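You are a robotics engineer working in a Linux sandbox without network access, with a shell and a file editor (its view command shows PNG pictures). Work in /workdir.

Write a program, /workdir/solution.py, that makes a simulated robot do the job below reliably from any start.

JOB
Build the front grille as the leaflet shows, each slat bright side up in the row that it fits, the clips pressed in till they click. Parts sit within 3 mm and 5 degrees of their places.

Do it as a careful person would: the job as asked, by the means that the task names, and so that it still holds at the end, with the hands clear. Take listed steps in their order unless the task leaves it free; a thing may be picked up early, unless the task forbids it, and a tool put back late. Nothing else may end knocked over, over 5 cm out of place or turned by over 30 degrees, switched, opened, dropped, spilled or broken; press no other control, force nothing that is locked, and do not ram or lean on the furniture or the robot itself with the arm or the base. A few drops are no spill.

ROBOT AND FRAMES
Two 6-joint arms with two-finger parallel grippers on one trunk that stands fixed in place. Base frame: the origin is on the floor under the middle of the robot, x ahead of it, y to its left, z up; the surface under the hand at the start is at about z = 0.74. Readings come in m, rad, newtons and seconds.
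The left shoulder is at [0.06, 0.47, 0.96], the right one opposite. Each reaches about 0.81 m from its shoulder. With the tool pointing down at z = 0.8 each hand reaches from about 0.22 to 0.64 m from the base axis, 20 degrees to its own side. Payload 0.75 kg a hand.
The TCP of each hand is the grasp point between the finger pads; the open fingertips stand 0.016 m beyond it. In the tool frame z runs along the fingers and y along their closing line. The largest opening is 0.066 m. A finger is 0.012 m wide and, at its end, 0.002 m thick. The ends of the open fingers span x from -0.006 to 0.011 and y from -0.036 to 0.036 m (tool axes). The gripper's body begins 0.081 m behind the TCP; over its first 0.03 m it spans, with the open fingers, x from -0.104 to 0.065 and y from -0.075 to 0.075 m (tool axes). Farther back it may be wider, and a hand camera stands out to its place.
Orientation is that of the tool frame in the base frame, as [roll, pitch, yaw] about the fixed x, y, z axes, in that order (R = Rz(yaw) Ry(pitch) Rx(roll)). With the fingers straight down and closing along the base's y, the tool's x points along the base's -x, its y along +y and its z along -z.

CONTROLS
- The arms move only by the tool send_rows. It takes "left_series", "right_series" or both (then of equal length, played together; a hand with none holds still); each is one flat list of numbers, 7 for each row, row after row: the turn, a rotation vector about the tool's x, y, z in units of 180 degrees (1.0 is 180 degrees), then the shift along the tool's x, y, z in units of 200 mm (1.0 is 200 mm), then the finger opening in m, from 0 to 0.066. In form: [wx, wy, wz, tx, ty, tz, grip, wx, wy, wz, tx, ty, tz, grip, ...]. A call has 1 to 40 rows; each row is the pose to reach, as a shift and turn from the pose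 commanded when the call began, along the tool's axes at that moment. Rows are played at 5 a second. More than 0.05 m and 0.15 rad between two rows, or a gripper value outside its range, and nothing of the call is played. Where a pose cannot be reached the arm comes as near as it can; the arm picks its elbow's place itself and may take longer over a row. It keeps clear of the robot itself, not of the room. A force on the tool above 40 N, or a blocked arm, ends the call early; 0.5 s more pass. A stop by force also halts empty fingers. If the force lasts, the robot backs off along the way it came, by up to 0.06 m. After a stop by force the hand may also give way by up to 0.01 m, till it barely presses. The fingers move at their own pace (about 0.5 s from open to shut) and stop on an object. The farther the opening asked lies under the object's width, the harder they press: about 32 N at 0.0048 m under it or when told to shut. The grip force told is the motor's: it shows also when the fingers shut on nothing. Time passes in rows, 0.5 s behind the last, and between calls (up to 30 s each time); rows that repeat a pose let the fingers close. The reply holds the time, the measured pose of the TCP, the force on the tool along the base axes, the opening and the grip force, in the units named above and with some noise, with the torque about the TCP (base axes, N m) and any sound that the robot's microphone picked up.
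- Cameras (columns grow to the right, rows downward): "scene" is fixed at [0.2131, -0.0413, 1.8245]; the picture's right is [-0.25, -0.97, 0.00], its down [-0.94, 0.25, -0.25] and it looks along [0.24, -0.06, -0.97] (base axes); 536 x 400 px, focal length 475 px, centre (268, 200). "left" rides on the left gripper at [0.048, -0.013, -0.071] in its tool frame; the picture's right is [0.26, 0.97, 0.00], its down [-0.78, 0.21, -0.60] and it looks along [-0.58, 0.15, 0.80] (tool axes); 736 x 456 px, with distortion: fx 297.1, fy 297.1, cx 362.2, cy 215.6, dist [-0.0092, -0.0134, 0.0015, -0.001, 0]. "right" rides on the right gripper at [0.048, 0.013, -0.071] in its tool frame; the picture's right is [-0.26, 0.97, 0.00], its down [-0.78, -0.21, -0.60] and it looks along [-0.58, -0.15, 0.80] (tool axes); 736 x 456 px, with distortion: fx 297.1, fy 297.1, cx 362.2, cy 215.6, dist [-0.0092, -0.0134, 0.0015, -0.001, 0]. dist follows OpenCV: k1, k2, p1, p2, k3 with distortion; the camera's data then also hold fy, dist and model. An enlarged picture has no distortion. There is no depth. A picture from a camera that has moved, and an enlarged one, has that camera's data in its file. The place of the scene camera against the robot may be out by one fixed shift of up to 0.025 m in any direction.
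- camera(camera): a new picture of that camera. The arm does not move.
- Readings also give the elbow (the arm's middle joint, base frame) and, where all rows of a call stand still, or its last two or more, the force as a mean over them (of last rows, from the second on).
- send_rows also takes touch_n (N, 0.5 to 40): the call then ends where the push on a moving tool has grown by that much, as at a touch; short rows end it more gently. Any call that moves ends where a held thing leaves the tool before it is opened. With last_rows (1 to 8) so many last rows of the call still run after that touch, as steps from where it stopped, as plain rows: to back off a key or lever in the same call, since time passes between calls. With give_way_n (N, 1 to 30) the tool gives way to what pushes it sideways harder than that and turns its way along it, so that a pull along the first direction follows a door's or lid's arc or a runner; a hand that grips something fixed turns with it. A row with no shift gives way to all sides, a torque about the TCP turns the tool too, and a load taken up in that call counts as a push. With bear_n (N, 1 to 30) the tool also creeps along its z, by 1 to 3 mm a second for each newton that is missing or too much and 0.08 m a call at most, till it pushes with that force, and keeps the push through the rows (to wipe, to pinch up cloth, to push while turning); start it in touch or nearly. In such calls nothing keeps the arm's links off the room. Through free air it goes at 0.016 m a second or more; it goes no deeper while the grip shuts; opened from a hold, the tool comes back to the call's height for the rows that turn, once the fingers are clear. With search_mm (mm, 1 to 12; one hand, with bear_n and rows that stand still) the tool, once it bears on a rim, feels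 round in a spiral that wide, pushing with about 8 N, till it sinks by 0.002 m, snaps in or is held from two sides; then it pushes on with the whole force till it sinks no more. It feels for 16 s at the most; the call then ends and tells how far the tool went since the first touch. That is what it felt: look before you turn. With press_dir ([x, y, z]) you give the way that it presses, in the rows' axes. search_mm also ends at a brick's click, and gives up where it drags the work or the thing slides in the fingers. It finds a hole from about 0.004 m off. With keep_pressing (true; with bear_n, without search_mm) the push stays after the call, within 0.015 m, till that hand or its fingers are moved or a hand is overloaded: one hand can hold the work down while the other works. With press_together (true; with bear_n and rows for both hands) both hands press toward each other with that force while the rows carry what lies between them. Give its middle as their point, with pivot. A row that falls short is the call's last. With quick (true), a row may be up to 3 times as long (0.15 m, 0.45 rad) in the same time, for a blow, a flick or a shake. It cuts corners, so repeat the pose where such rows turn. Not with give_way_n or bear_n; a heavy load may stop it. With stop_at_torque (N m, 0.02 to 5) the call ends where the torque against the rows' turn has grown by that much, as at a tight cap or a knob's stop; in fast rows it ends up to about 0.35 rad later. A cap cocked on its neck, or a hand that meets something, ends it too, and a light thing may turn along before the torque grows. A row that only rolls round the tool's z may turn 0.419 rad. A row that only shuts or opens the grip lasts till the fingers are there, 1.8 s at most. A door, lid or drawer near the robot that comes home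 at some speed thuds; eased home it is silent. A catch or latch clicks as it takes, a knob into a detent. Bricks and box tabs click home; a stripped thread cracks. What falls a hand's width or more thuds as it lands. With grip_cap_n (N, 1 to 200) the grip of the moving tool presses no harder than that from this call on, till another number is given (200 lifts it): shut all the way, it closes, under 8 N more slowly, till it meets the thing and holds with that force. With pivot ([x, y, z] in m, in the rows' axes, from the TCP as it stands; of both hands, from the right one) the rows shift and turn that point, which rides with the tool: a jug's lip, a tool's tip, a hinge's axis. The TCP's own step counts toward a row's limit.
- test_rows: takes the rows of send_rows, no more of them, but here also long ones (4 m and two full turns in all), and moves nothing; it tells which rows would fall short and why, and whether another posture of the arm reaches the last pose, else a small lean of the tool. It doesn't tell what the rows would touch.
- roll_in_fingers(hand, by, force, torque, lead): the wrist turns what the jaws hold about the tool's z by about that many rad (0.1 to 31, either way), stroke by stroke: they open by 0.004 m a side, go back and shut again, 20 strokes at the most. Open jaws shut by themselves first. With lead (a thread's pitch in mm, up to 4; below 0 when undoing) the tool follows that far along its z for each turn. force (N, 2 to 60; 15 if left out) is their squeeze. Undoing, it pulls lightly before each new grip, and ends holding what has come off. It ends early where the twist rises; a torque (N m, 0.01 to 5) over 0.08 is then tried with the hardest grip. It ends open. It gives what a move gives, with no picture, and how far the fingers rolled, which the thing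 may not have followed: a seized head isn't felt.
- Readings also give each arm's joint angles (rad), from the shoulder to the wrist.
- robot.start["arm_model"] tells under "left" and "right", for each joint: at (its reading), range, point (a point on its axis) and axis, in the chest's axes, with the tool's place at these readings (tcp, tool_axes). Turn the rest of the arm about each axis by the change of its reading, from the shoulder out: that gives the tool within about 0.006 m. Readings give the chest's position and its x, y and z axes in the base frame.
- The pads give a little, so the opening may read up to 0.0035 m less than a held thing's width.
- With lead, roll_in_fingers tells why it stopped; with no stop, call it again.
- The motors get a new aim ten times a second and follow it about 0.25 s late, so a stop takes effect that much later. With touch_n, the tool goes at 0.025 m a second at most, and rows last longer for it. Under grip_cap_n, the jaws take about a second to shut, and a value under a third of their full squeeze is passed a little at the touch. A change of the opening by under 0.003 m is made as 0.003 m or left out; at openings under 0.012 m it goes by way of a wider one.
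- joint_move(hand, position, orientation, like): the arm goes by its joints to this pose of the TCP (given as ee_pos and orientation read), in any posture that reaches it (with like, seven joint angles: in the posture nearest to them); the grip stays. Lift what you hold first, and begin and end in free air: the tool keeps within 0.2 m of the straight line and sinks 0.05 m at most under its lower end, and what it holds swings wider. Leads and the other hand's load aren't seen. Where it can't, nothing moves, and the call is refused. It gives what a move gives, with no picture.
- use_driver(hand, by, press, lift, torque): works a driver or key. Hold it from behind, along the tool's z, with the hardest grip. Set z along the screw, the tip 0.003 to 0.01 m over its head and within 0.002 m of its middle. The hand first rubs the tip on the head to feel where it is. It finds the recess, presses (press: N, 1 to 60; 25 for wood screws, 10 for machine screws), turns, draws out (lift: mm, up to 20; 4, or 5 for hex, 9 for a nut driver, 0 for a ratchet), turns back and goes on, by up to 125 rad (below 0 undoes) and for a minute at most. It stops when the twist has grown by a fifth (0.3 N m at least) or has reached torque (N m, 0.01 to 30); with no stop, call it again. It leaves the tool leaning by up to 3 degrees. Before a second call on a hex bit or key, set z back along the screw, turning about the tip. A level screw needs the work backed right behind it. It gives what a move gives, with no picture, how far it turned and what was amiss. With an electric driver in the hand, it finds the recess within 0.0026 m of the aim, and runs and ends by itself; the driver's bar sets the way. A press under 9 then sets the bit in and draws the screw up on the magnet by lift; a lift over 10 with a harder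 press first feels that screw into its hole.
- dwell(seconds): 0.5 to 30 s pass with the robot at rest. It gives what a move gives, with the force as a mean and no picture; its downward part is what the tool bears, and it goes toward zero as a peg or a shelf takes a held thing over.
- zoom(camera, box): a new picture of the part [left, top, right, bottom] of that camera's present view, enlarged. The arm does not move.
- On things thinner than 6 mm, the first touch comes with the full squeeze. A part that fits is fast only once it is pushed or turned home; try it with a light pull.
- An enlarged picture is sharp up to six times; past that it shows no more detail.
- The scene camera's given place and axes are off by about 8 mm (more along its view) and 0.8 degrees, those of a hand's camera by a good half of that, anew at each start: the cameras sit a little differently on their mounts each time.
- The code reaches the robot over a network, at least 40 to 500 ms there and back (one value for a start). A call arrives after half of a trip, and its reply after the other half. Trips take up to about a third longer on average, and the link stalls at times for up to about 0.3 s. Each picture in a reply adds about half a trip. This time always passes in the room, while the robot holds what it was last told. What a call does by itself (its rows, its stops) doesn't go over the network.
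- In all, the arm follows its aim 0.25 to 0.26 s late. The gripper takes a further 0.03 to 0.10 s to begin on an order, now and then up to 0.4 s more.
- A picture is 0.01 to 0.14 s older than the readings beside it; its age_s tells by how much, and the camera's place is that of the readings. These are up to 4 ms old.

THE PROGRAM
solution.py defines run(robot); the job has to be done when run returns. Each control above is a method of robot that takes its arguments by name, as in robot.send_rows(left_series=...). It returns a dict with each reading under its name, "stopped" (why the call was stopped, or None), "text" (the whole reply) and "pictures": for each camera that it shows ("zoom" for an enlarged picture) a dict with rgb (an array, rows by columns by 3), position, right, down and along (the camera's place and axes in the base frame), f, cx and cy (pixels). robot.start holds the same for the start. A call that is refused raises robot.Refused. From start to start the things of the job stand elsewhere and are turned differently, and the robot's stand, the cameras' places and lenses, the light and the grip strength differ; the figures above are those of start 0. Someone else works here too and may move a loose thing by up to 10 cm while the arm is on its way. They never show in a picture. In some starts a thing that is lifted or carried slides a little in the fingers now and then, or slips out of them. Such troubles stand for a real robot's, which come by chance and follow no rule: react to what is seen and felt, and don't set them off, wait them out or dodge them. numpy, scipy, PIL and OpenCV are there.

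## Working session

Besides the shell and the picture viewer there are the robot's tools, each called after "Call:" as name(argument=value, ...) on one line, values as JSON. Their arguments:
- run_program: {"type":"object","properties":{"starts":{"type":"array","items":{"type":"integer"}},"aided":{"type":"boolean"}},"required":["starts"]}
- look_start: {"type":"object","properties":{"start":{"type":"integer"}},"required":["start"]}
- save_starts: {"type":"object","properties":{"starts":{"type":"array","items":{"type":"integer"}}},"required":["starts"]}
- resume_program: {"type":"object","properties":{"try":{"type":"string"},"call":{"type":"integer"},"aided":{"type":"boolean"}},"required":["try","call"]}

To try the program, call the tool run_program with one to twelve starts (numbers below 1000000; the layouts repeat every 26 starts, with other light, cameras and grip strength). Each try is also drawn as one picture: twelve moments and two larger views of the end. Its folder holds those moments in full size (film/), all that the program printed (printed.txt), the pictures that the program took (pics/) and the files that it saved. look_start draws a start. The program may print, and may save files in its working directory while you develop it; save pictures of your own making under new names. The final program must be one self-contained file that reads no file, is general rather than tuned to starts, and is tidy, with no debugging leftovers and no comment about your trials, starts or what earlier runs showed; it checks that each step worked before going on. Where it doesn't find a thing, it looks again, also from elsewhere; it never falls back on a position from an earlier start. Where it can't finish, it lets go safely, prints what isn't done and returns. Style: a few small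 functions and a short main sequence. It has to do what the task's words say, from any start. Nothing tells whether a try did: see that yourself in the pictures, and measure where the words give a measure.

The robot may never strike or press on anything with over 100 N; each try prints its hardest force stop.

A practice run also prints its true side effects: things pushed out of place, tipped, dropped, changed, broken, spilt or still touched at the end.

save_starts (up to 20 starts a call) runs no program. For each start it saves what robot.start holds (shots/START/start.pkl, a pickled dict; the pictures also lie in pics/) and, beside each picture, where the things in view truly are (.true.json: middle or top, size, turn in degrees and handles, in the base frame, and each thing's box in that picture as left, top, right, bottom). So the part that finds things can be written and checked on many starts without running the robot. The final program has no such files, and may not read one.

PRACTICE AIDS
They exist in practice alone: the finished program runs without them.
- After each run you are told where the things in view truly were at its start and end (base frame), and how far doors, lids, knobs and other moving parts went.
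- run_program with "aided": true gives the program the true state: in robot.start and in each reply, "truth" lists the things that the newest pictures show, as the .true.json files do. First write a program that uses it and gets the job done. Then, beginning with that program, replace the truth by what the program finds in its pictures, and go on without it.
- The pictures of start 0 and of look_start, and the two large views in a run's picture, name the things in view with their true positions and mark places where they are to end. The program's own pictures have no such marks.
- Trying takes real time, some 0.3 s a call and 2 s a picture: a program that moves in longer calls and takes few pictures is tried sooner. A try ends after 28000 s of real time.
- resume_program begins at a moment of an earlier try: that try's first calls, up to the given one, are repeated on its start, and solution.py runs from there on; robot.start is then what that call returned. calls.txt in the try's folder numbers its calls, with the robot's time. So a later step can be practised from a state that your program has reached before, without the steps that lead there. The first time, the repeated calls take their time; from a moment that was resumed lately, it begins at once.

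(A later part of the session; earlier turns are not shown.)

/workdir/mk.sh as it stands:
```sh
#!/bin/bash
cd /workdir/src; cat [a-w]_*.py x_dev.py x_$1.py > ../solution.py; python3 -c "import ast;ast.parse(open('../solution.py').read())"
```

```bash
cd /workdir && cat src/f_*.py src/g_*.py
```

```text
# ---------------------------------------------------------------- moving about

LIFT = 0.07
TABLE_TOP = Body([box([-1, -2, 0], [2, 2, TABLE])])
PLATFORM = Body([box([-1, -2, 0], [0.19, 2, 0.9])])
SLAT_GAZES = [pose(-0.055 * X), pose(0.055 * X)]
WIDE_GAZES = [pose(0.04 * Y) @ turned(X, -8), pose(-0.04 * Y) @ turned(X, 8)]
CLIP_GAZES = [turned(X, 17), turned(Y, -17), turned(X, -17)]
HAND_BOXES = np.array([[[-20, -76, -98], [20, 76, -70]], [[-40, -30, -200], [32, 30, -88]],
                       [[18, -26, -92], [65, 26, -68]], [[-118, -27, -137], [-38, 27, -92]]]) / 1000


@functools.lru_cache(maxsize=None)
def hand_body(width):
    return Body(finger_solids(width) + [box(*corners) for corners in HAND_BOXES])


def carried(arm, T):
    """The hand at T and what it holds, each with its pose."""
    return [(hand_body(round(arm.width, 3)), T)] + ([(arm.load.body, T @ arm.held)] if arm.load else [])


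def gaps(bodies, things):
    return np.array([min(gap(*body, *thing) for body in bodies) for thing in things])


class Bench:
    """Both arms, the cameras, and the things on the table, each a body with its pose."""

    def __init__(self, robot):
        self.robot, self.things = robot, {}
        self.arms = [Arm(robot, side) for side in ("left", "right")]
        self.scene_pose = camera_pose(robot.start["pictures"]["scene"])
        self.frame, self.grille = None, [prism(FRAME_OUTLINE, 0, FRAME_HEIGHT)]
        self.scene = self.earlier = self.stray = None
        for arm in self.arms:
            arm.jump(arm.parked)

    def other(self, arm):
        return self.arms[arm is self.arms[0]]

    def walls(self):
        """What a hand in transit has to keep clear of: everything low counts as a raised table."""
        leaflet = [self.things["leaflet"]] if "leaflet" in self.things else []
        return [(TABLE_TOP, pose(0.04 * Z)), (PLATFORM, np.eye(4))] + leaflet

    def travel(self, arm, q):
        """Takes the arm to q, by a higher and nearer way where the straight one is not free."""
        if arm.lost:
            arm.jump(arm.goal)
        things, ends = self.walls() + carried(self.other(arm), self.other(arm).tool()), [arm.tool(arm.goal), arm.tool(q)]
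        needed = np.min([gaps(carried(arm, T), things) for T in ends], axis=0).clip(max=0.025) - 0.002
        best = -0.012, None
        for rise, back in ((0, 0), (0.04, 0.01), (0.08, 0.04), (0.14, 0.02), (0.06, 0.1), (0.14, 0.1), (0.2, 0.15)):
            vias = [arm.solve(pose(rise * Z + back * unit((arm.shoulder - T[:3, 3]) * [1, 1, 0])) @ T) for T in ends]
            stops = [arm.goal] + [via for via in vias if via is not None and rise] + [q]
            path = [row for a, b in zip(stops, stops[1:]) for row in arm.swing(a, b)]
            spare = min((gaps(carried(arm, arm.tool(row)), things) - needed).min() for row in path)
            best = max(best, (spare, path), key=lambda option: option[0])
            if spare >= 0:
                break
        if rise: LOG('travel', arm.side, rise, back, round(best[0], 4))
        if best[1] is None:
            raise Trouble(f"there is no free way for the {arm.side} arm")
        if not arm.follow(best[1]):
            raise Trouble(f"the {arm.side} arm was stopped: {arm.reply['stopped']}")

    def park(self, *arms):
        for arm in arms:
            if norm(arm.goal - arm.parked) > 0.01:
                self.travel(arm, arm.parked)

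    def look_at(self, T, spins, distance, shifts):
        """Views of T from above, one for each shift of the gaze in T's axes; the hand leans if it must."""
        point, level = T[:3, 3], pose(turn=yaw_of(T) * Z)
        arms = sorted((arm for arm in self.arms if not arm.load), key=lambda arm: norm(arm.shoulder - point))
        for lean, arm in itertools.product(np.arange(0, 0.8, 0.07), arms):
            above, options = pose(point, lean * unit(np.cross(point - arm.shoulder, Z))) @ level, []
            for spin in spins:
                gazes = [above @ shift @ turned(Z, spin) @ pose(distance * Z) @ DOWN for shift in shifts]
                path = [arm.solve(gaze @ inv(GAZE) @ pose(-arm.mount[:3, 3])) for gaze in gazes]
                if all(q is not None for q in path):
                    options.append(path)
            for path in sorted(options, key=lambda path: abs(path[0][5] - arm.goal[5])):
                if gaps([(hand_body(OPEN), arm.tool(q)) for q in path], self.walls()).min() > 0.012:
                    return self.look_along(arm, path)
        LOG('cannot look at', point)
        return []

    def look_along(self, arm, path):
        self.park(self.other(arm))
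        arm.grip, views = OPEN, []
        for q in path:
            self.travel(arm, q)
            arm.send([arm.aim])
            views.append(arm.unfingered(arm.look()))
        return views

    def look_across(self, T, distance, shifts):
        """Views in which T's x axis runs across the picture."""
        return self.look_at(T, (90, -90), distance, shifts)

    def look_around(self, point):
        """Close views of a point from three sides."""
        outward = min((point - arm.shoulder for arm in self.arms), key=norm)
        return self.look_at(axes_along(point, outward * [1, 1, 0]), range(0, 360, 45), 0.17, CLIP_GAZES)

    def overview(self):
        """The scene camera's whole view, put together from four enlarged quarters."""
        self.park(*self.arms)
        height, width = (size // 2 for size in self.robot.start["pictures"]["scene"]["rgb"].shape[:2])
        quarters = [self.robot.zoom(camera="scene", box=[x, y, x + width, y + height])["pictures"]["zoom"]
                    for y in (0, height) for x in (0, width)]
        a, b, c, d = (quarter["rgb"] for quarter in quarters)
        return View(dict(quarters[0], rgb=np.vstack([np.hstack([a, b]), np.hstack([c, d])])), self.scene_pose)

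    def sightings(self):
        """The scene camera's view and then, for as long as more are asked for, the hands' views.

        The grille is blanked out, but for what has changed on it since the step began.
        """
        self.scene = self.overview()
        self.earlier = self.earlier or self.scene
        if self.note_things(self.scene):
            self.measure_frame(self.look_across(self.frame, 0.27, SLAT_GAZES))
        yield self.scene.without(self.frame, self.grille, 1, changes(self.scene, self.earlier))
        for y in (0, 0.3, -0.3, 0.55, -0.55):
            for view in self.look_across(pose([0.48, y, TABLE]), 0.33, [np.eye(4)]):
                yield view.without(self.frame, self.grille, 1)

    def measure_frame(self, views):
        frame, share = fit_outline(self.frame, views, frame_edges, lambda view: view.warmth + view.light / 2,
                                   [0.004, 0.004, 0, 0, 0, 0.02], (9, 4, 3, 3))
        LOG('frame', round(share, 2), mm(step_to(self.frame, frame)[[0, 1, 5]]))
        if share > 0.5:
            self.frame = frame

    def note_things(self, view):
        """Notes where the larger things stand that a hand may meet; tells whether the frame has moved."""
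        frame, share = spot_frame(view, [0.01, 0.01, 0, 0, 0, 0.05])
        moved = share > 0.5 and norm(step_to(self.frame, frame) * [1, 1, 0, 0, 0, 0.15]) > 0.005
        if moved:
            LOG('frame moved', mm(step_to(self.frame, frame)))
            self.frame = frame
        found = {"stand": (spot_stand(view), STAND_SOLIDS), "leaflet": (spot_leaflet(view, self.frame), [LEAFLET_SOLID]),
                 "rest": (spot_rest(view), [prism(bar, 0, 0.012) for bar in REST_BARS])}
        LOG('things', round(share, 2), mm(step_to(self.frame, frame)[[0, 1, 5]]), np.round([v[0][0] for v in found.values()], 2))
        self.things = {name: (Body(solids), T) for name, ((score, T), solids) in found.items() if score > 0.15}
        return moved

    def set_up(self):
        """Ties the scene camera and both arms to the frame."""
        for _ in range(3):
            scene = self.overview()
            seen, _ = spot_frame(scene, [0.01, 0.01, 0.03, 0.01, 0.01, 0.05])
            self.frame = frame = pose([*seen[:2, 3], TABLE], yaw_of(seen) * Z)
            self.scene_pose = scene.T = frame @ inv(seen) @ scene.T
            self.note_things(scene)
            views = []
            for arm in self.arms:
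                views.append(watch_honeycomb(arm, frame))
                self.park(arm)
            if not self.note_things(self.overview()) and all(len(v) >= 7 and calibrate(arm, v, frame) for arm, v in zip(self.arms, views)):
                for arm in self.arms:
                    find_fingers(arm)
                return
            self.arms = [Arm(self.robot, arm.side) for arm in self.arms]
            for arm in self.arms:
                arm.jump(arm.parked)
        raise Trouble("the arms could not be calibrated on the frame")
# ---------------------------------------------------------------- planning grasps

TIP = np.array([0.0034, 0, 0.0157])
Grasp = collections.namedtuple("Grasp", "pose width cost")
Hold = collections.namedtuple("Hold", "arm grasp twin opening cost")


class Part:
    """A kind of part: its body, its grasps, and the turns after which it looks the same."""

    def __init__(self, solids, spins, entry, slack, taps, sway=(0, 0)):
        self.body, self.grasps = Body(solids), []
        self.twins = [turned(Z, spin) for spin in spins]
        self.entry, self.slack, self.taps, self.sway = entry, slack, np.insert(taps, 2, 0, axis=1) / 1000, np.divide(sway, 1000)

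    def add_grasps(self, spot, width, beyond, leans, cost):
        """Grasps that close along the spot's y axis, the fingertips reaching beyond it."""
        for lean in sorted({*leans, *np.negative(leans)}):
            self.grasps.append(Grasp(spot @ turned(Y, lean) @ DOWN @ pose(beyond * Z - TIP), width, cost))


def slat_part(length):
    part = Part([box([-length / 2, -0.005, -0.008], [length / 2, 0.005, 0.008])], (0, 180), 0.016, 0.003,
                [[0, 0]], (4, 2))
    for x in (0, 0.035, -0.035, 0.07, -0.07):
        part.add_grasps(pose(x * X), 0.01, 0.005, (0, 12, 24, 33), 900 * x * x)
        for roll, width, beyond in ((90, 0.016, 0.0028), (-90, 0.016, 0.0028), (180, 0.01, 0.005)):
            part.add_grasps(pose(x * X) @ turned(X, roll), width, beyond, (0, 12, 24), 900 * x * x)
    return part


def surround_part():
    part = Part([prism(rail, 0, SURROUND_HEIGHT) for rail in RAILS], (0,), 0.007, 0,
                [[0, 0]], (2.5, 2))
    for x, y, spin in itertools.product((0, 0.035, -0.035), (0.085, -0.085), (0, 180)):
        part.add_grasps(pose([x, y, 0.0095]) @ turned(Z, spin), 0.02, 0.0025, (0, 12, 24, 33), 4000 * x * x)
    return part


def clip_part():
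    part = Part(CLIP_SOLIDS, range(0, 360, 15), 0.028, 0.014, [[0, 0], *circle(2.5, 5), *circle(4.5, 7)])
    for lean in (0, 12, 24, 33):
        part.add_grasps(pose((0.002 + 0.005 * np.sin(np.radians(lean))) * Z), 0.017, 0, [lean], 0)
    part.add_grasps(pose(0.005 * Z), 0.017, 0.004, (42, 53, 65, 77, 90, 103, 113, 122), 1)
    part.add_grasps(pose(0.005 * Z), 0.017, 0.0015, (53, 65, 77, 90, 103), 8)
    part.add_grasps(pose(-0.013 * Z), 0.006, 0.0045, (77, 90, 103, 113, 122), 0)
    part.add_grasps(pose(-0.019 * Z), 0.006, 0.003, (45, 60, 68, 90, 103, 113, 122), 3)
    part.add_grasps(pose(-0.009 * Z) @ turned(X, 90), 0.038, 0.0025, [0], 4)
    return part


def shut_fingertips():
    """A spot to be touched with shut fingertips, as a part."""
    part = Part(CLIP_SOLIDS, range(0, 360, 15), 0, 0, [[0, 0]])
    part.add_grasps(np.eye(4), 0, 0, (0, 12, 24, 33), 0)
    for roll in (15, -15, 30, -30):
        part.add_grasps(turned(X, roll), 0, 0, (0, 24), 2)
    return part


def tightness(least_gap):
    return (max(0, 0.004 - least_gap) / 0.0015) ** 2


def holds(arms, part, T, things, spares):
    """The best way for each arm to have each grasp on a part that lies at T."""
    found = []
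    for arm, grasp in itertools.product(arms, part.grasps):
        options = []
        for twin in part.twins:
            tool = T @ twin @ grasp.pose
            ends = [arm.solve(raised(tool, height)) if tool[2, 2] < -0.6 else None for height in (-0.005, LIFT)]
            if all(q is not None for q in ends):
                strain = 8 * (1 + tool[2, 2]) + 5 * max(0, 0.9 - ends[1][2]) + 0.1 * ends[0][5] ** 2
                options.append((grasp.cost + strain, twin, tool))
        best = Hold(arm, grasp, None, None, 40)
        for cost, twin, tool in sorted(options, key=lambda option: option[0]):
            for spare in spares:
                extra, opening = 400 * (spares[0] - spare), round(grasp.width + spare, 3)
                if cost + extra < best.cost:
                    least = gaps([(hand_body(opening), tool)], things + [(TABLE_TOP, pose(-0.002 * Z))]).min()
                    best = min(best, Hold(arm, grasp, twin, opening, cost + extra + tightness(least)), key=lambda h: h.cost)
        if best.twin is not None:
            found.append(best)
    return found


def take_cost(arms, part, T, things):
    return min((hold.cost for hold in holds(arms, part, T, things, [0.012, 0.007])), default=40)


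def pushes(arms, part, T, things):
    """Straight pushes that move the clip at T into the open: the cost, the arm, the first and the last pose."""
    head, finger = apply(T, 0.005 * Z), shut_fingertips()
    for way in np.insert(circle(1, 18), 2, 0, axis=1):
        slid = [pose(length * way) @ T for length in (0.008, 0.016, 0.026, 0.04)]
        rubbing = max(0, 0.001 - gaps([(part.body, raised(S, 0.005)) for S in slid], things).min())
        if rubbing > 0.004:
            continue
        cost = 1500 * rubbing + take_cost(arms, part, slid[-1], things)
        behind = ((apply(T, part.body.points) - head) @ way).min() - 0.012
        for aside in (0, 0.004, -0.004):
            start, stroke = pose(head + behind * way + aside * np.cross(Z, way) - 0.005 * Z), 0.028 - behind
            swept = [(body, pose(-length * way) @ S) for body, S in things for length in np.linspace(0, stroke, 6)]
            for hold in holds(arms, finger, start, swept, [0]):
                first = start @ hold.twin @ hold.grasp.pose
                if hold.arm.solve(raised(pose(stroke * way) @ first, LIFT)) is not None:
                    yield cost + hold.cost + 700 * abs(aside) - 100 * behind, hold.arm, first, pose(stroke * way) @ first


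def meeting(bench, part, giver, taker):
    """Where one hand can pass the part to the other: the cost, the part's pose and the taker's twin."""
    options = []
    for twin in part.twins:
        a, b = giver.grasp.pose, twin @ taker.grasp.pose
        if -0.75 < a[:3, 2] @ b[:3, 2] < 0.6:
            options.append((2 * abs(a[:3, 1] @ b[:3, 1]), twin, b))
    best = 20, None, None
    for cost, twin, b in sorted(options, key=lambda option: option[0]):
        if cost >= best[0]:
            break
        cost += tightness(gap(hand_body(round(giver.grasp.width + 0.008, 3)), a,
                              hand_body(round(taker.grasp.width + 0.012, 3)), b) - 0.001)
        leftward = unit(b[:3, 2] - a[:3, 2]) * np.sign(giver.arm.shoulder[1])
        middle, up = pose((a[:3, 3] + b[:3, 3]) / 2), -unit(a[:3, 2] + b[:3, 2])
        middle[:3, :3] = np.c_[np.cross(leftward, up), leftward, up]
        for pitch, roll, x, y in itertools.product((-15, -45), (0, 20, -20), (0.42, 0.48), (0, 0.08, -0.08)):
            T = pose([x, y, TABLE + 0.18]) @ turned(Y, pitch) @ turned(X, roll) @ inv(middle)
            tools = [(arm, T @ tool @ pose(-back * Z)) for arm, tool in ((giver.arm, a), (taker.arm, b)) for back in (0, 0.06)]
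            if cost < best[0] and all(arm.solve(tool) is not None for arm, tool in tools):
                if gaps([(part.body, T)] + [(hand_body(0.03), tool) for _, tool in tools], bench.walls()).min() > 0.02:
                    best = cost, T, twin
    return best


def plan(bench, part, takes, puts):
    """The cheapest chain of holds that leads from a take to a put, and the meetings between them."""
    def offer(cost, chain, meetings):
        put = ends.get((chain[-1].arm, id(chain[-1].grasp)))
        heapq.heappush(queue, (cost + min(put.cost if put else np.inf, 8 + least), next(order), cost, chain, meetings))

    ends, least = {(put.arm, id(put.grasp)): put for put in puts}, min((put.cost for put in puts), default=np.inf)
    queue, order, reached = [], itertools.count(), set()
    for take in takes:
        offer(take.cost, [take], [])
    while queue and queue[0][0] < 70:
        total, _, cost, chain, meetings = heapq.heappop(queue)
        key = chain[-1].arm, id(chain[-1].grasp)
        if key in reached:
            continue
        if len(meetings) < len(chain) - 1:
            extra, T, twin = meeting(bench, part, *chain[-2:])
            if T is not None:
                offer(cost + extra, chain[:-1] + [chain[-1]._replace(twin=twin)], meetings + [T])
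        elif key in ends and cost + ends[key].cost <= total:
            return total, chain + [ends[key]], meetings
        else:
            reached.add(key)
            for grasp in part.grasps:
                offer(cost + 8 + grasp.cost, chain + [Hold(bench.other(key[0]), grasp, None, None, 0)], meetings)
    return np.inf, None, None
```

```bash
cd /workdir && cat src/h_*.py src/i_*.py src/x_dev.py src/x_full.py src/x_res.py; cat dev/sm.py
```

```text
# ---------------------------------------------------------------- handling parts

def close_on(arm, part, T, grasp):
    """Shuts the fingers on the part at T; the pads centre it, the rest stays as it was."""
    arm.set_grip(0)
    shift = step_to(inv(grasp.pose), inv(arm.tool()) @ T)
    LOG('closed', arm.side, mm(arm.width), mm(grasp.width), mm(shift))
    if not -0.0035 < arm.width - grasp.width < 0.002:
        arm.set_grip(min(OPEN, max(arm.width, grasp.width) + 0.008))
        return False
    arm.load, arm.held, arm.grasp = part, stepped(inv(grasp.pose), shift * [1, 0, 1, 0, 1, 0]), grasp
    return True


def let_go(arm):
    arm.load = None
    arm.set_grip(arm.grasp.width + 0.009)


def check_grip(arm):
    if arm.width < arm.grasp.width - 0.0035:
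        arm.load = None
        raise Trouble("the part slipped out of the fingers")


def lifts_stand(bench, arm):
    """Whether the hand's camera sees the clip stand off the table."""
    if "stand" not in bench.things:
        return False
    view, T = arm.look(), bench.things["stand"][1]
    spots = apply(T, grid([-0.1, -0.02], [0.101, 0.021], 0.005, 0.004))
    yellow = np.float32((yellowness(view) > 0.55) & (view.light > 30))
    down, up = (np.nan_to_num(view.sample(yellow, view.project(spots + lift * Z))).mean() for lift in (0, LIFT))
    LOG('stand', round(down, 2), round(up, 2))
    return up > 0.5 * down + 0.15


def hover(bench, arm, tool, opening, height):
    """Brings the empty hand to rest above the pose tool, ready to go straight down."""
    bench.park(bench.other(arm))
    bench.travel(arm, arm.solve(raised(tool, LIFT)))
    arm.set_grip(opening)
    arm.settle(raised(tool, height), tool)


def push(bench, arm, first, last):
    hover(bench, arm, first, 0, 0.035)
    arm.slide(first, 0.005)
    if arm.make_good() < 0.004:
        arm.slide(last, 0.003)
    LOG('pushed', mm(step_to(last, arm.tool())[:3]))
    arm.slide(raised(arm.tool(arm.goal), LIFT), 0.008)


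def pick(bench, part, T, take):
    arm, tool = take.arm, T @ take.twin @ take.grasp.pose
    hover(bench, arm, tool, take.opening, 0.022)
    arm.slide(tool, 0.005)
    held = arm.make_good() < 0.004 and close_on(arm, part, T @ take.twin, take.grasp)
    arm.slide(raised(tool, LIFT), 0.008)
    if not held:
        raise Trouble("the fingers did not get hold of the part")
    check_grip(arm)
    if part.body.radius < 0.05 and lifts_stand(bench, arm):
        arm.slide(tool, 0.005)
        let_go(arm)
        arm.slide(raised(tool, LIFT), 0.008)
        raise Trouble("the stand came up with the clip")
    return arm


def hand_over(bench, giver, T, hold):
    part, taker = giver.load, hold.arm
    bench.park(taker)
    bench.travel(giver, giver.solve(T @ inv(giver.held)))
    giver.send([giver.aim] * 2)
    check_grip(giver)
    tool = giver.tool() @ giver.held @ hold.twin @ hold.grasp.pose
    taker.set_grip(hold.grasp.width + 0.012)
    bench.travel(taker, taker.solve(tool @ pose(-0.06 * Z)))
    taker.settle(tool @ pose(-0.022 * Z), tool)
    taker.slide(tool, 0.005)
    missing, before = taker.make_good(), giver.tool()
    giver.take(taker.reply)
    LOG('giver moved', mm(step_to(before, giver.tool())))
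    held = missing < 0.004 and close_on(taker, part, giver.tool() @ giver.held @ hold.twin, hold.grasp)
    leaver = giver if held else taker
    if held:
        let_go(giver)
    leaver.slide(leaver.tool(leaver.goal) @ pose(-0.05 * Z), 0.008)
    bench.park(leaver)
    if not held:
        raise Trouble("the other hand did not get hold of the part")
    return taker


def lower(arm, part, T, tool):
    """Lowers the held part to T, swaying it past the edges, till it is blocked; returns what is missing."""
    corners, trace = itertools.cycle(rectangle(*part.sway) @ T[:3, :2].T), []
    missing = step_to(tool, arm.tool())[:3]
    for height in np.arange(part.entry + 0.001, -0.006, -0.002 if part.sway.any() else -0.006):
        sway = (missing[2] > part.slack + 0.002) * np.clip((missing[2] - height) / 0.006, 1, 1.5)
        arm.slide(pose(sway * next(corners) + height * Z) @ tool, 0.003)
        check_grip(arm)
        missing = step_to(tool, arm.tool())[:3]
        trace.append('%.1f,%.1f,%.0f' % tuple(mm(missing @ OUT['frame'][:3, :3])))
        if missing[2] - height > (0.012 if part.sway.any() else 0.007):
            break
    LOG('low', *trace)
    return missing


def insert(bench, arm, T):
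    """Lowers the held part to T, trying beside it if it lands on an edge; lets go once it is in."""
    part = arm.load
    bench.travel(arm, arm.solve(raised(T @ inv(arm.held), LIFT)))
    for tap in part.taps:
        check_grip(arm)
        tool = T @ pose(tap) @ inv(arm.held)
        arm.settle(raised(tool, part.entry + 0.006), tool)
        missing = lower(arm, part, T, tool)
        if part.sway.any() or missing[2] < part.slack and norm(missing[:2]) < 0.006:
            arm.slide(raised(tool, max(0, missing[2] - 0.003)))
            let_go(arm)
            break
    arm.slide(raised(tool, LIFT), 0.008)
    if arm.load:
        raise Trouble("the part does not go into its place")


def carry(bench, part, T, things, chain, meetings, target):
    arm = pick(bench, part, T, chain[0])
    for place, hold in zip(meetings, chain[1:]):
        arm = hand_over(bench, arm, place, hold)
    insert(bench, arm, target @ chain[-1].twin)


def set_down(bench, arm):
    """Lays what the hand holds on the nearest bare spot of the table."""
    things = [*bench.things.values(), (Body(bench.grille), bench.frame), (PLATFORM, np.eye(4))]
    taken = cv2.dilate(greyness(bench.scene), np.ones((25, 25)))
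    spots = grid([0.36, -0.64], [0.62, 0.66], TABLE, 0.04).reshape(-1, 3)
    lean = np.degrees(np.arctan2(arm.held[2, 0], abs(arm.held[0, 0]) + 1e-9)) * np.sign(arm.held[0, 0])
    for spot in spots[np.argsort(norm(spots - arm.tool()[:3, 3], axis=1))]:
        for yaw in range(0, 360, 30):
            tool = pose(spot) @ turned(Z, yaw) @ DOWN @ turned(Y, np.clip(lean, -33, 33))
            tool = raised(tool, TABLE + 0.001 - min(apply(T, body.points)[:, 2].min() for body, T in carried(arm, tool)))
            above = arm.solve(raised(tool, LIFT))
            under = bench.scene.sample(taken, bench.scene.project(apply(tool @ arm.held, arm.load.body.points))[None])
            if above is not None and arm.solve(tool) is not None and under.max() < 0.5 \
                    and gaps(carried(arm, tool), things).min() > 0.03:
                bench.travel(arm, above)
                arm.slide(tool, 0.008)
                let_go(arm)
                arm.slide(raised(tool, LIFT), 0.008)
                return
    raise Trouble("there is no bare spot to lay the part on")


def press(bench, T):
    """Presses the head of the clip at T with shut fingertips; tells whether it clicked."""
    hold = min(holds(bench.arms, shut_fingertips(), raised(T, 0.01), [], [0]), key=lambda hold: hold.cost)
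    arm, tool = hold.arm, raised(T, 0.01) @ hold.twin @ hold.grasp.pose
    hover(bench, arm, tool, 0, 0.022)
    clicks = arm.clicks
    for depth in np.arange(0.002, 0.06, 0.004):
        arm.slide(raised(tool, -depth), 0.004)
        sunk, force = tool[2, 3] - arm.tool()[2, 3], arm.reply[arm.side + "_wrist_force"]
        if arm.clicks > clicks or arm.lost or norm(force) > 37 or sunk > 0.006:
            break
    LOG('press', mm(depth), mm(step_to(tool, arm.tool())[:3]), force, arm.clicks - clicks)
    arm.slide(raised(tool, LIFT), 0.008)
    return arm.clicks > clicks
# ---------------------------------------------------------------- the job

TRIES = 5
DECK = 0.024
HOLES = [[0.1517, 0.085], [-0.1517, 0.085], [0.1143, -0.085], [-0.1143, -0.085]]


def move_part(bench, part, T, things, targets, chance):
    """Takes the part at T to whichever target is the easiest; returns that target's index."""
    fixed = [*bench.things.values(), (PLATFORM, np.eye(4))]
    takes = holds(bench.arms, part, T, fixed + things, [0.012, 0.007])
    takes = [take._replace(cost=take.cost + chance()) for take in takes]
    plans = [plan(bench, part, takes, holds(bench.arms, part, target, fixed + things[:1], [0.009])) for target in targets]
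    index = int(np.argmin([cost for cost, _, _ in plans]))
    cost, chain, meetings = plans[index]
    if chain is None:
        raise Trouble("no grasp leads from where the part lies to its place")
    LOG('plan', round(cost, 1), *['%s %s %d c%.1f %s;' % (h.arm.side[0], mm(apply(h.grasp.pose, TIP)), np.degrees(np.arccos(-h.grasp.pose[2, 2])), h.cost, h.opening) for h in chain])
    carry(bench, part, T, things, chain, meetings, targets[index])
    return index


def sits(T, seat, points):
    return norm(apply(T, points) - apply(seat, points), axis=1).max() < 0.004


def slat_guesses(bench, length):
    if bench.stray is not None:
        yield bench.stray
    for view in bench.sightings():
        yield from (T for T, _ in sorted(spot_slats(view), key=lambda slat: abs(slat[1] - length)))


def find_slat(bench, length):
    """The pose of the slat of this length, and the other slats near it."""
    for guess in slat_guesses(bench, length):
        views = bench.look_across(guess, 0.25, SLAT_GAZES)
        if not views:
            continue
        bars = spot_slats(views[0].without(bench.frame, bench.grille, 1), guess[:2, 3] + [[-0.25], [0.25]])
        near = [T for T, _ in bars if abs(apply(inv(guess), T[:3, 3])[1]) < 0.06]
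        if not any(abs(apply(inv(guess), T[:3, 3])[1]) < 0.015 for T in near):
            near.append(guess)
        slats = [measure_slat(views, T) or (raised(T, -0.004), 0.3) for T in near]
        for T, found in slats:
            if found == length:
                return T, [(slat_part(other).body, S) for S, other in slats if norm((S - T)[:3, 3]) > 0.008]
    raise Trouble("the slat is nowhere to be seen")


def slat_seat(bench, row):
    return bench.frame @ pose([0, 0.054 - 0.027 * row, 0.016])


def fit_slat(bench, row, chance):
    T, neighbours = find_slat(bench, SLAT_LENGTHS[row])
    floor = Body([prism(FRAME_OUTLINE, 0, 0.008)]), bench.frame
    move_part(bench, slat_part(SLAT_LENGTHS[row]), T, [floor] + neighbours, [slat_seat(bench, row)], chance)


def slat_sits(bench, row):
    views = bench.look_across(slat_seat(bench, row), 0.27, SLAT_GAZES)
    bench.measure_frame(views)
    T, length = measure_slat(views, raised(slat_seat(bench, row), 0.012)) or (None, None)
    LOG('SEATED', length and mm(step_to(np.eye(4), inv(slat_seat(bench, row)) @ T)))
    bench.stray = length and raised(T, 0.007)
    return length == SLAT_LENGTHS[row] and sits(T, slat_seat(bench, row), np.outer([-0.15, 0.15], X) + 0.007 * Z)


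def measure_surround(bench, guess, on_frame):
    """The surround's pose near the guess; None if it is not there."""
    views = bench.look_across(guess, 0.27, WIDE_GAZES)
    if views:
        T, share = fit_outline(guess, views, surround_edges, lambda view: -view.light if on_frame else view.warmth,
                               [0.01, 0.01, 0.004, 0.02, 0.02, 0.05], (14, 6, 3, 3))
        LOG('surround', round(share, 2), mm(step_to(guess, T)))
        return T if share > 0.55 else None


def find_surround(bench):
    if bench.stray is not None:
        return bench.stray
    for view in bench.sightings():
        score, guess = spot_surround(view)
        T = measure_surround(bench, guess, False) if score > 0.3 else None
        if T is not None:
            return T
    raise Trouble("the surround is nowhere to be seen")


def fit_surround(bench, chance):
    T = find_surround(bench)
    deck = Body([prism(FRAME_OUTLINE, 0, DECK)]), bench.frame
    move_part(bench, surround_part(), T, [deck], [raised(bench.frame, DECK)], chance)


def surround_sits(bench):
    """Whether the surround lies flat on the deck; if so, the frame's place is taken from it."""
    T = bench.stray = measure_surround(bench, raised(bench.frame, DECK), True)
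    if T is None:
        return False
    frame = pose([*T[:2, 3], TABLE], yaw_of(T) * Z)
    heights = apply(T, prism(SURROUND_OUTER, 0, 0))[:, 2] - TABLE - DECK
    LOG('SEATED', mm(heights[:4]))
    if heights.max() < 0.0025:
        bench.frame, bench.stray = frame, None
    return bench.stray is None


def find_clips(bench):
    """The poses of a loose clip and of its neighbours."""
    for view in bench.sightings():
        for place in spot_clips(view):
            views = bench.look_around(np.r_[place[:2], TABLE + 0.02])
            clips = views and measure_clips([view.without(bench.frame, bench.grille, 1) for view in views], place)
            if clips:
                return clips
    raise Trouble("no clip is to be seen")


def fit_clip(bench, holes, chance):
    """Sets a clip into one of the open holes and presses it till it clicks."""
    part, clips = clip_part(), sorted(find_clips(bench), key=lambda T: T[2, 2] < 0.99)
    if clips[0][2, 2] > 0.99 and abs(clips[0][2, 3] - TABLE - 0.0335) < 0.003:
        clips[0][2, 3] = TABLE + 0.034
    seats = [pose([*hole, DECK + SURROUND_HEIGHT + 0.001]) for hole in holes]
    grille = Body([prism(FRAME_OUTLINE, 0, 0.029), prism(SURROUND_OUTER, 0, 0.036)]), bench.frame
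    fixed = [grille, *bench.things.values()]
    LOG('take cost', round(take_cost(bench.arms, part, clips[0], fixed), 1))
    if clips[0][2, 2] < 0.99 and take_cost(bench.arms, part, clips[0], fixed) > 12 + chance():
        best = min(pushes(bench.arms, part, clips[0], fixed), key=lambda option: option[0] + chance(), default=[np.inf])
        LOG('push cost', round(best[0], 1))
        if best[0] < 35:
            return push(bench, *best[1:])
    clicks = sum(arm.clicks for arm in bench.arms)
    index = move_part(bench, part, clips[0], [grille] + [(part.body, T) for T in clips[1:]],
                      [bench.frame @ seat for seat in seats], chance)
    for count in range(4):
        if sum(arm.clicks for arm in bench.arms) > clicks:
            del holes[index]
            return
        if count < 3 and (count == 0 or surround_sits(bench)):
            press(bench, bench.frame @ seats[index])
    raise Trouble("the clip does not click")


def free_hands(bench):
    """Lays down whatever the hands still hold."""
    for arm in bench.arms:
        arm.send([arm.aim])
        if arm.load and arm.width > arm.grasp.width - 0.0035:
            set_down(bench, arm)
        arm.load = None


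def attempt(bench, name, work, done):
    """Repeats a step, with more and more chance in its plan, till it is seen to be done."""
    rng = np.random.default_rng(0)
    bench.earlier = bench.stray = None
    for count in range(TRIES):
        try:
            LOG('=====', name, count)
            work(lambda: rng.uniform(0, 3 * count))
        except Trouble as trouble:
            LOG('TROUBLE', trouble)
            free_hands(bench)
        if done():
            return
    raise Trouble(f"{name} is not in place")


def build(robot):
    bench = Bench(robot)
    bench.set_up()
    SAVE(bench)
    for row in range(5):
        attempt(bench, f"slat {row + 1}", lambda chance: fit_slat(bench, row, chance), lambda: slat_sits(bench, row))
    attempt(bench, "the surround", lambda chance: fit_surround(bench, chance), lambda: surround_sits(bench))
    bench.grille.append(prism(SURROUND_OUTER, 0, 0.05))
    holes = list(HOLES)
    for count in range(1, 5):
        attempt(bench, f"clip {count}", lambda chance: fit_clip(bench, holes, chance),
                lambda: len(holes) == 4 - count and surround_sits(bench))
    bench.park(*bench.arms)
import pickle
np.set_printoptions(precision=4, suppress=True, linewidth=200)
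class Tap:
    def __init__(s, robot): s.robot, s.start, s.log = robot, robot.start, []; s.Refused = robot.Refused; s.truth = robot.start.get('truth'); _tap[:] = [s]; globals()['_log_file'] = 'log.txt'
    def __getattr__(s, name):
        def call(**kw):
            r = getattr(s.robot, name)(**kw)
            s.log.append((name, kw, {k: v for k, v in r.items() if k != 'pictures'})); s.pictures = r.get('pictures')
            if r.get('stopped'): LOG('STOP', name, r['stopped'])
            if r.get('truth'): s.truth = r['truth']
            return r
        return call
def tool(p, yaw=0, lean=0, leandir=0):
    a = np.radians(leandir)
    return pose(p, np.radians(lean) * np.array([np.sin(a), -np.cos(a), 0])) @ turned(Z, yaw) @ DOWN
def park(arm):
    s = np.sign(arm.shoulder[1]); return np.array([s * 1.07, -0.1, 1.6, 0, 1.5, 0])
def slim(v):
    d = dict(v.__dict__); d.pop('rgb'); d.pop('light'); d.pop('warmth'); return d
LOGS = []
def LOG(*a):
    LOGS.append(' '.join(str(x) for x in a))
    if _log_file: open(_log_file, 'a').write('%s %s\n' % (len(_tap[0].log) if _tap else '', LOGS[-1]))
_log_file = None; _tap = []
def mm(x): return (np.asarray(x) * 1000).round(1)
OUT = {}
def SAVE(b): OUT['cal'] = {a.side: dict(base=a.base, offsets=a.offsets, mount=a.mount, tip=a.tip) for a in b.arms}; OUT['frame'] = b.frame; OUT['scene'] = b.scene_pose; OUT['given'] = {a.side: a.given_mount for a in b.arms}; OUT['shape'] = b.robot.start['pictures']['scene']['rgb'].shape
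def truth(b, name):
    return [t for t in b.robot.truth or [] if name in t['name']]
def PEEK(arm):
    arm.look(); n = 'clip' if arm.load.body.radius < 0.05 else 'surround' if len(arm.load.twins) == 1 else 'grille slat'
    OUT.setdefault('peeks', []).append((len(arm.robot.log), arm.side, arm.tool(), arm.held, n, arm.robot.truth))
def run(robot):
    robot = Tap(robot)
    try: build(robot)
    except Trouble as t: print('NOT DONE', t)
    except Exception:
        import traceback; t = traceback.format_exc(); LOG(t); print(t[-250:])
    finally:
        OUT['log'] = robot.log; pickle.dump(OUT, open('out.pkl', 'wb'))
def restore(robot):
    r = robot.send_rows(left_series=[0, 0, 0, 0, 0, 0, robot.start['left_grip_width']]) if 'left_ee_pos' in robot.start else robot.dwell(seconds=0.5)
    st = dict(r); st['pictures'] = {'scene': dict(rgb=np.zeros(ST['shape']))}
    for side in ('left', 'right'):
        T = pose(r[side + '_ee_pos'], Rotation.from_euler('xyz', r[side + '_orientation']).as_rotvec()) @ ST['given'][side]
        st['pictures'][side] = dict(position=T[:3, 3], right=T[:3, 0], down=T[:3, 1], along=T[:3, 2])
    robot.start = st
    b = Bench.__new__(Bench); b.robot, b.things, b.frame, b.scene_pose = robot, {}, ST['frame'], ST['scene']
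    b.arms = [Arm(robot, s) for s in ('left', 'right')]
    for a in b.arms:
        a.__dict__.update(ST['cal'][a.side]); a.jump(a.q)
    SAVE(b)
    return b
def run(robot):
    robot = Tap(robot)
    try: go(restore(robot))
    except Trouble as t: print('NOT DONE', t)
    except Exception:
        import traceback; t = traceback.format_exc(); LOG(t); print(t[-250:])
    finally:
        OUT['log'] = robot.log; pickle.dump(OUT, open('out.pkl', 'wb'))
# sm.py run [starts]: short summary of full runs
import sys,glob,re,pickle,os
n=int(sys.argv[1]); dirs=sorted(glob.glob('/workdir/runs/%03d_start*'%n),key=lambda d:int(d.split('start')[1]))
for d in dirs:
    s=int(d.split('start')[1])
    if sys.argv[2:] and str(s) not in sys.argv[2:]: continue
    out=[]
    for l in open(d+'/log.txt'):
        w=l.split(None,1)
        if len(w)<2: continue
        if w[1].startswith('====='):
            m=w[1].split(); out.append('| %s%s@%s'%(m[1][0]+m[2][0] if m[1]!='the' else 'S',"'"*int(m[-1]),w[0]))
        elif w[1].startswith('TROUBLE'): out.append('T(%s)'%w[1][8:45].strip())
        elif w[1].startswith('STOP'): out.append('STOP(%s)'%re.sub(r'.*?\): ','',w[1])[:32].strip())
        elif w[1].startswith('frame moved'): out.append('FRAME MOVED')
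        elif w[1].startswith('cannot'): out.append('nolook')
        elif w[1].startswith('plan'): out.append('p%.0f/%d'%(float(w[1].split()[1]),w[1].count(';')-2))
        elif w[1].startswith('press'): out.append('click' if w[1].strip().endswith('1') else 'NOCLICK')
        elif 'Error' in l: out.append(l.strip())
    print(s,s%26,' '.join(out)); print('   ',open(d+'/printed.txt').read().strip()[-200:])
```

```bash
cd /workdir && ./mk.sh full && wc -l solution.py
```

```text
1541 solution.py
```

Call:
run_program(starts=[1,18,0,13,14,10], aided=true)

```text
start 1: the program ran to its end; ended at 2385 s after 1389 calls; force stops 0; side effects: none; picture: runs/029_start1/film.png
truly, at the start (base frame, m): grille frame middle [0.411, -0.13, 0.755], turned -92.0 degrees; shortest grille slat middle [0.44, 0.135, 0.76], turned 0.0 degrees; short grille slat middle [0.456, 0.309, 0.748], turned -174.0 degrees; medium grille slat middle [0.44, 0.095, 0.76], turned 0.0 degrees; long grille slat middle [0.44, 0.175, 0.76], turned 0.0 degrees; longest grille slat middle [0.44, 0.215, 0.76], turned 0.0 degrees; grille surround middle [0.466, -0.547, 0.747], turned -94.0 degrees; push clip middle [0.565, 0.005, 0.766], turned -89.0 degrees; push clip middle [0.569, -0.068, 0.752], turned 176.0 degrees; push clip middle [0.566, -0.105, 0.766], turned -89.0 degrees; push clip middle [0.637, -0.249, 0.747], turned 51.0 degrees; slat rest middle [0.44, 0.175, 0.746], turned 0.0 degrees; clip stand middle [0.566, -0.077, 0.757], turned -89.0 degrees
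truly, at the end (base frame, m): grille frame middle [0.412, -0.13, 0.755], turned -92.0 degrees; shortest grille slat middle [0.358, -0.129, 0.756], turned -92.0 degrees; short grille slat middle [0.385, -0.129, 0.756], turned -92.0 degrees; medium grille slat middle [0.412, -0.131, 0.756], turned -92.0 degrees; long grille slat middle [0.438, -0.132, 0.756], turned -92.0 degrees; longest grille slat middle [0.466, -0.133, 0.756], turned -92.0 degrees; grille surround middle [0.412, -0.13, 0.772], turned -92.0 degrees; push clip middle [0.502, 0.018, 0.771], turned -94.0 degrees; push clip middle [0.522, -0.071, 0.747], turned 7.0 degrees; push clip middle [0.331, -0.013, 0.771], turned -62.0 degrees; push clip middle [0.323, -0.242, 0.771], turned 46.0 degrees; clip stand middle [0.564, -0.078, 0.757], turned -89.0 degrees; leaflet middle [0.796, -0.131, 0.873], turned -92.0 degrees; slat rest middle [0.44, 0.175, 0.746], turned 0.0 degrees
NOT DONE clip 4 is not in place

start 18: the program ran to its end; ended at 1570 s after 741 calls; force stops 3, the hardest at 55 N; side effects: none; picture: runs/029_start18/film.png
truly, at the start (base frame, m): grille frame middle [0.398, 0.045, 0.755], turned -88.0 degrees; shortest grille slat middle [0.433, 0.332, 0.76], turned 7.0 degrees; short grille slat middle [0.418, 0.451, 0.76], turned 7.0 degrees; medium grille slat middle [0.531, 0.276, 0.745], turned -175.0 degrees; long grille slat middle [0.428, 0.372, 0.76], turned 7.0 degrees; longest grille slat middle [0.423, 0.411, 0.76], turned 7.0 degrees; grille surround middle [0.479, -0.412, 0.747], turned -10.0 degrees; push clip middle [0.572, 0.075, 0.752], turned -23.0 degrees; push clip middle [0.573, 0.038, 0.766], turned -78.0 degrees; push clip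 middle [0.585, 0.004, 0.752], turned -153.0 degrees; push clip middle [0.595, -0.07, 0.766], turned -78.0 degrees; slat rest middle [0.428, 0.372, 0.746], turned 7.0 degrees; clip stand middle [0.578, 0.011, 0.757], turned -78.0 degrees
truly, at the end (base frame, m): grille frame middle [0.401, 0.043, 0.755], turned -88.0 degrees; shortest grille slat middle [0.347, 0.042, 0.756], turned -88.0 degrees; short grille slat middle [0.374, 0.042, 0.756], turned -88.0 degrees; medium grille slat middle [0.4, 0.043, 0.756], turned 92.0 degrees; long grille slat middle [0.428, 0.044, 0.756], turned -88.0 degrees; longest grille slat middle [0.454, 0.046, 0.756], turned -88.0 degrees; grille surround middle [0.4, 0.043, 0.772], turned -88.0 degrees; push clip middle [0.571, 0.058, 0.752], turned -43.0 degrees; push clip middle [0.319, -0.073, 0.771], turned -107.0 degrees; push clip middle [0.581, -0.008, 0.752], turned 112.0 degrees; push clip middle [0.312, 0.155, 0.771], turned -43.0 degrees; clip stand middle [0.576, -0.005, 0.757], turned -81.0 degrees; leaflet middle [0.763, 0.02, 0.873], turned -91.0 degrees; slat rest middle [0.428, 0.372, 0.746], turned 7.0 degrees
NOT DONE clip 3 is not in place

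start 0: the program ran to its end; ended at 2305 s after 1179 calls; force stops 0; side effects: none; picture: runs/029_start0/film.png
truly, at the start (base frame, m): grille frame middle [0.389, -0.15, 0.755], turned 94.0 degrees; shortest grille slat middle [0.495, 0.14, 0.76], turned 6.0 degrees; short grille slat middle [0.482, 0.259, 0.76], turned 6.0 degrees; medium grille slat middle [0.5, 0.1, 0.76], turned 6.0 degrees; long grille slat middle [0.491, 0.18, 0.76], turned 6.0 degrees; longest grille slat middle [0.486, 0.22, 0.76], turned 6.0 degrees; grille surround middle [0.455, -0.505, 0.747], turned -176.0 degrees; push clip middle [0.567, 0.02, 0.747], turned -119.0 degrees; push clip middle [0.57, -0.123, 0.766], turned -90.0 degrees; push clip middle [0.57, -0.195, 0.752], turned 171.0 degrees; push clip middle [0.646, -0.171, 0.747], turned -7.0 degrees; slat rest middle [0.491, 0.18, 0.746], turned 6.0 degrees; clip stand middle [0.57, -0.15, 0.757], turned -90.0 degrees
truly, at the end (base frame, m): grille frame middle [0.386, -0.147, 0.755], turned 93.0 degrees; shortest grille slat middle [0.44, -0.144, 0.756], turned 93.0 degrees; short grille slat middle [0.413, -0.145, 0.756], turned -86.0 degrees; medium grille slat middle [0.386, -0.147, 0.756], turned -87.0 degrees; long grille slat middle [0.359, -0.148, 0.756], turned -86.0 degrees; longest grille slat middle [0.332, -0.15, 0.756], turned -87.0 degrees; grille surround middle [0.386, -0.146, 0.772], turned 94.0 degrees; push clip middle [0.464, -0.028, 0.771], turned 46.0 degrees; push clip middle [0.292, 0.0, 0.771], turned -57.0 degrees; push clip middle [0.456, -0.245, 0.761], turned -159.0 degrees; push clip middle [0.31, -0.303, 0.771], turned 40.0 degrees
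NOT DONE clip 4 is not in place

start 13: the program ran to its end; ended at 2595 s after 1470 calls; force stops 0; side effects: none; picture: runs/029_start13/film.png
truly, at the start (base frame, m): grille frame middle [0.414, 0.022, 0.755], turned 77.0 degrees; shortest grille slat middle [0.49, 0.385, 0.76], turned 0.0 degrees; short grille slat middle [0.49, 0.505, 0.76], turned 0.0 degrees; medium grille slat middle [0.49, 0.345, 0.76], turned 0.0 degrees; long grille slat middle [0.49, 0.425, 0.76], turned 0.0 degrees; longest grille slat middle [0.49, 0.465, 0.76], turned 0.0 degrees; grille surround middle [0.475, -0.321, 0.747], turned -171.0 degrees; push clip middle [0.604, 0.241, 0.747], turned -50.0 degrees; push clip middle [0.62, 0.127, 0.766], turned -90.0 degrees; push clip middle [0.618, 0.057, 0.752], turned 7.0 degrees; push clip middle [0.609, -0.03, 0.747], turned 60.0 degrees; slat rest middle [0.49, 0.425, 0.746], turned 0.0 degrees; clip stand middle [0.62, 0.1, 0.757], turned -90.0 degrees
truly, at the end (base frame, m): grille frame middle [0.414, 0.021, 0.755], turned 77.0 degrees; shortest grille slat middle [0.467, 0.01, 0.756], turned 77.0 degrees; short grille slat middle [0.441, 0.016, 0.756], turned -103.0 degrees; medium grille slat middle [0.415, 0.022, 0.756], turned -103.0 degrees; long grille slat middle [0.388, 0.028, 0.756], turned -103.0 degrees; longest grille slat middle [0.362, 0.034, 0.756], turned -103.0 degrees; grille surround middle [0.415, 0.021, 0.772], turned 77.0 degrees; push clip middle [0.523, 0.114, 0.771], turned 66.0 degrees; push clip middle [0.298, -0.108, 0.771], turned -118.0 degrees; push clip middle [0.366, 0.188, 0.771], turned -28.0 degrees; push clip middle [0.452, -0.1, 0.761], turned 157.0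 degrees
NOT DONE clip 4 is not in place

start 14: the program ran to its end; ended at 1664 s after 805 calls; force stops 0; side effects: none; picture: runs/029_start14/film.png
truly, at the start (base frame, m): grille frame middle [0.401, -0.049, 0.755], turned -85.0 degrees; shortest grille slat middle [0.461, 0.256, 0.76], turned 1.0 degrees; short grille slat middle [0.484, 0.445, 0.748], turned -19.0 degrees; medium grille slat middle [0.476, 0.215, 0.76], turned -176.0 degrees; long grille slat middle [0.461, 0.296, 0.76], turned 1.0 degrees; longest grille slat middle [0.536, 0.328, 0.76], turned 179.0 degrees; grille surround middle [0.381, -0.495, 0.747], turned 74.0 degrees; push clip middle [0.592, 0.118, 0.747], turned 68.0 degrees; push clip middle [0.583, -0.041, 0.752], turned -175.0 degrees; push clip middle [0.638, -0.118, 0.752], turned 93.0 degrees; push clip middle [0.646, -0.165, 0.766], turned -66.0 degrees; slat rest middle [0.461, 0.296, 0.746], turned 1.0 degrees; clip stand middle [0.612, -0.09, 0.757], turned -66.0 degrees
truly, at the end (base frame, m): grille frame middle [0.404, -0.05, 0.755], turned -85.0 degrees; shortest grille slat middle [0.349, -0.056, 0.756], turned -85.0 degrees; short grille slat middle [0.377, -0.052, 0.756], turned -85.0 degrees; medium grille slat middle [0.404, -0.05, 0.756], turned -85.0 degrees; long grille slat middle [0.43, -0.047, 0.756], turned -85.0 degrees; longest grille slat middle [0.457, -0.044, 0.756], turned 95.0 degrees; grille surround middle [0.404, -0.05, 0.772], turned -84.0 degrees; push clip middle [0.33, -0.172, 0.771], turned -69.0 degrees; push clip middle [0.308, 0.056, 0.771], turned 19.0 degrees; push clip middle [0.474, 0.109, 0.771], turned -64.0 degrees; push clip middle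 [0.503, -0.193, 0.771], turned -62.0 degrees

start 10: the program ran to its end; ended at 2003 s after 1222 calls; force stops 0; side effects: none; picture: runs/029_start10/film.png
truly, at the start (base frame, m): grille frame middle [0.385, 0.045, 0.755], turned -81.0 degrees; shortest grille slat middle [0.477, 0.347, 0.76], turned -6.0 degrees; short grille slat middle [0.43, 0.524, 0.748], turned 2.0 degrees; medium grille slat middle [0.473, 0.308, 0.76], turned -6.0 degrees; long grille slat middle [0.481, 0.387, 0.76], turned -6.0 degrees; longest grille slat middle [0.485, 0.427, 0.76], turned -6.0 degrees; grille surround middle [0.476, -0.414, 0.747], turned 11.0 degrees; push clip middle [0.599, 0.155, 0.747], turned 83.0 degrees; push clip middle [0.603, 0.054, 0.752], turned -178.0 degrees; push clip middle [0.613, -0.018, 0.766], turned -86.0 degrees; push clip middle [0.617, -0.073, 0.766], turned -86.0 degrees; slat rest middle [0.481, 0.387, 0.746], turned -6.0 degrees; clip stand middle [0.611, 0.009, 0.757], turned -86.0 degrees
truly, at the end (base frame, m): grille frame middle [0.387, 0.044, 0.755], turned -81.0 degrees; shortest grille slat middle [0.333, 0.036, 0.756], turned -81.0 degrees; short grille slat middle [0.36, 0.04, 0.756], turned -81.0 degrees; medium grille slat middle [0.387, 0.044, 0.756], turned -81.0 degrees; long grille slat middle [0.413, 0.049, 0.756], turned -81.0 degrees; longest grille slat middle [0.44, 0.053, 0.756], turned -81.0 degrees; grille surround middle [0.387, 0.044, 0.772], turned -81.0 degrees; push clip middle [0.285, 0.144, 0.771], turned -69.0 degrees; push clip middle [0.321, -0.082, 0.771], turned -77.0 degrees; push clip middle [0.614, -0.019, 0.766], turned -86.0 degrees; push clip middle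 [0.495, -0.092, 0.771], turned -95.0 degrees
NOT DONE clip 4 is not in place
```

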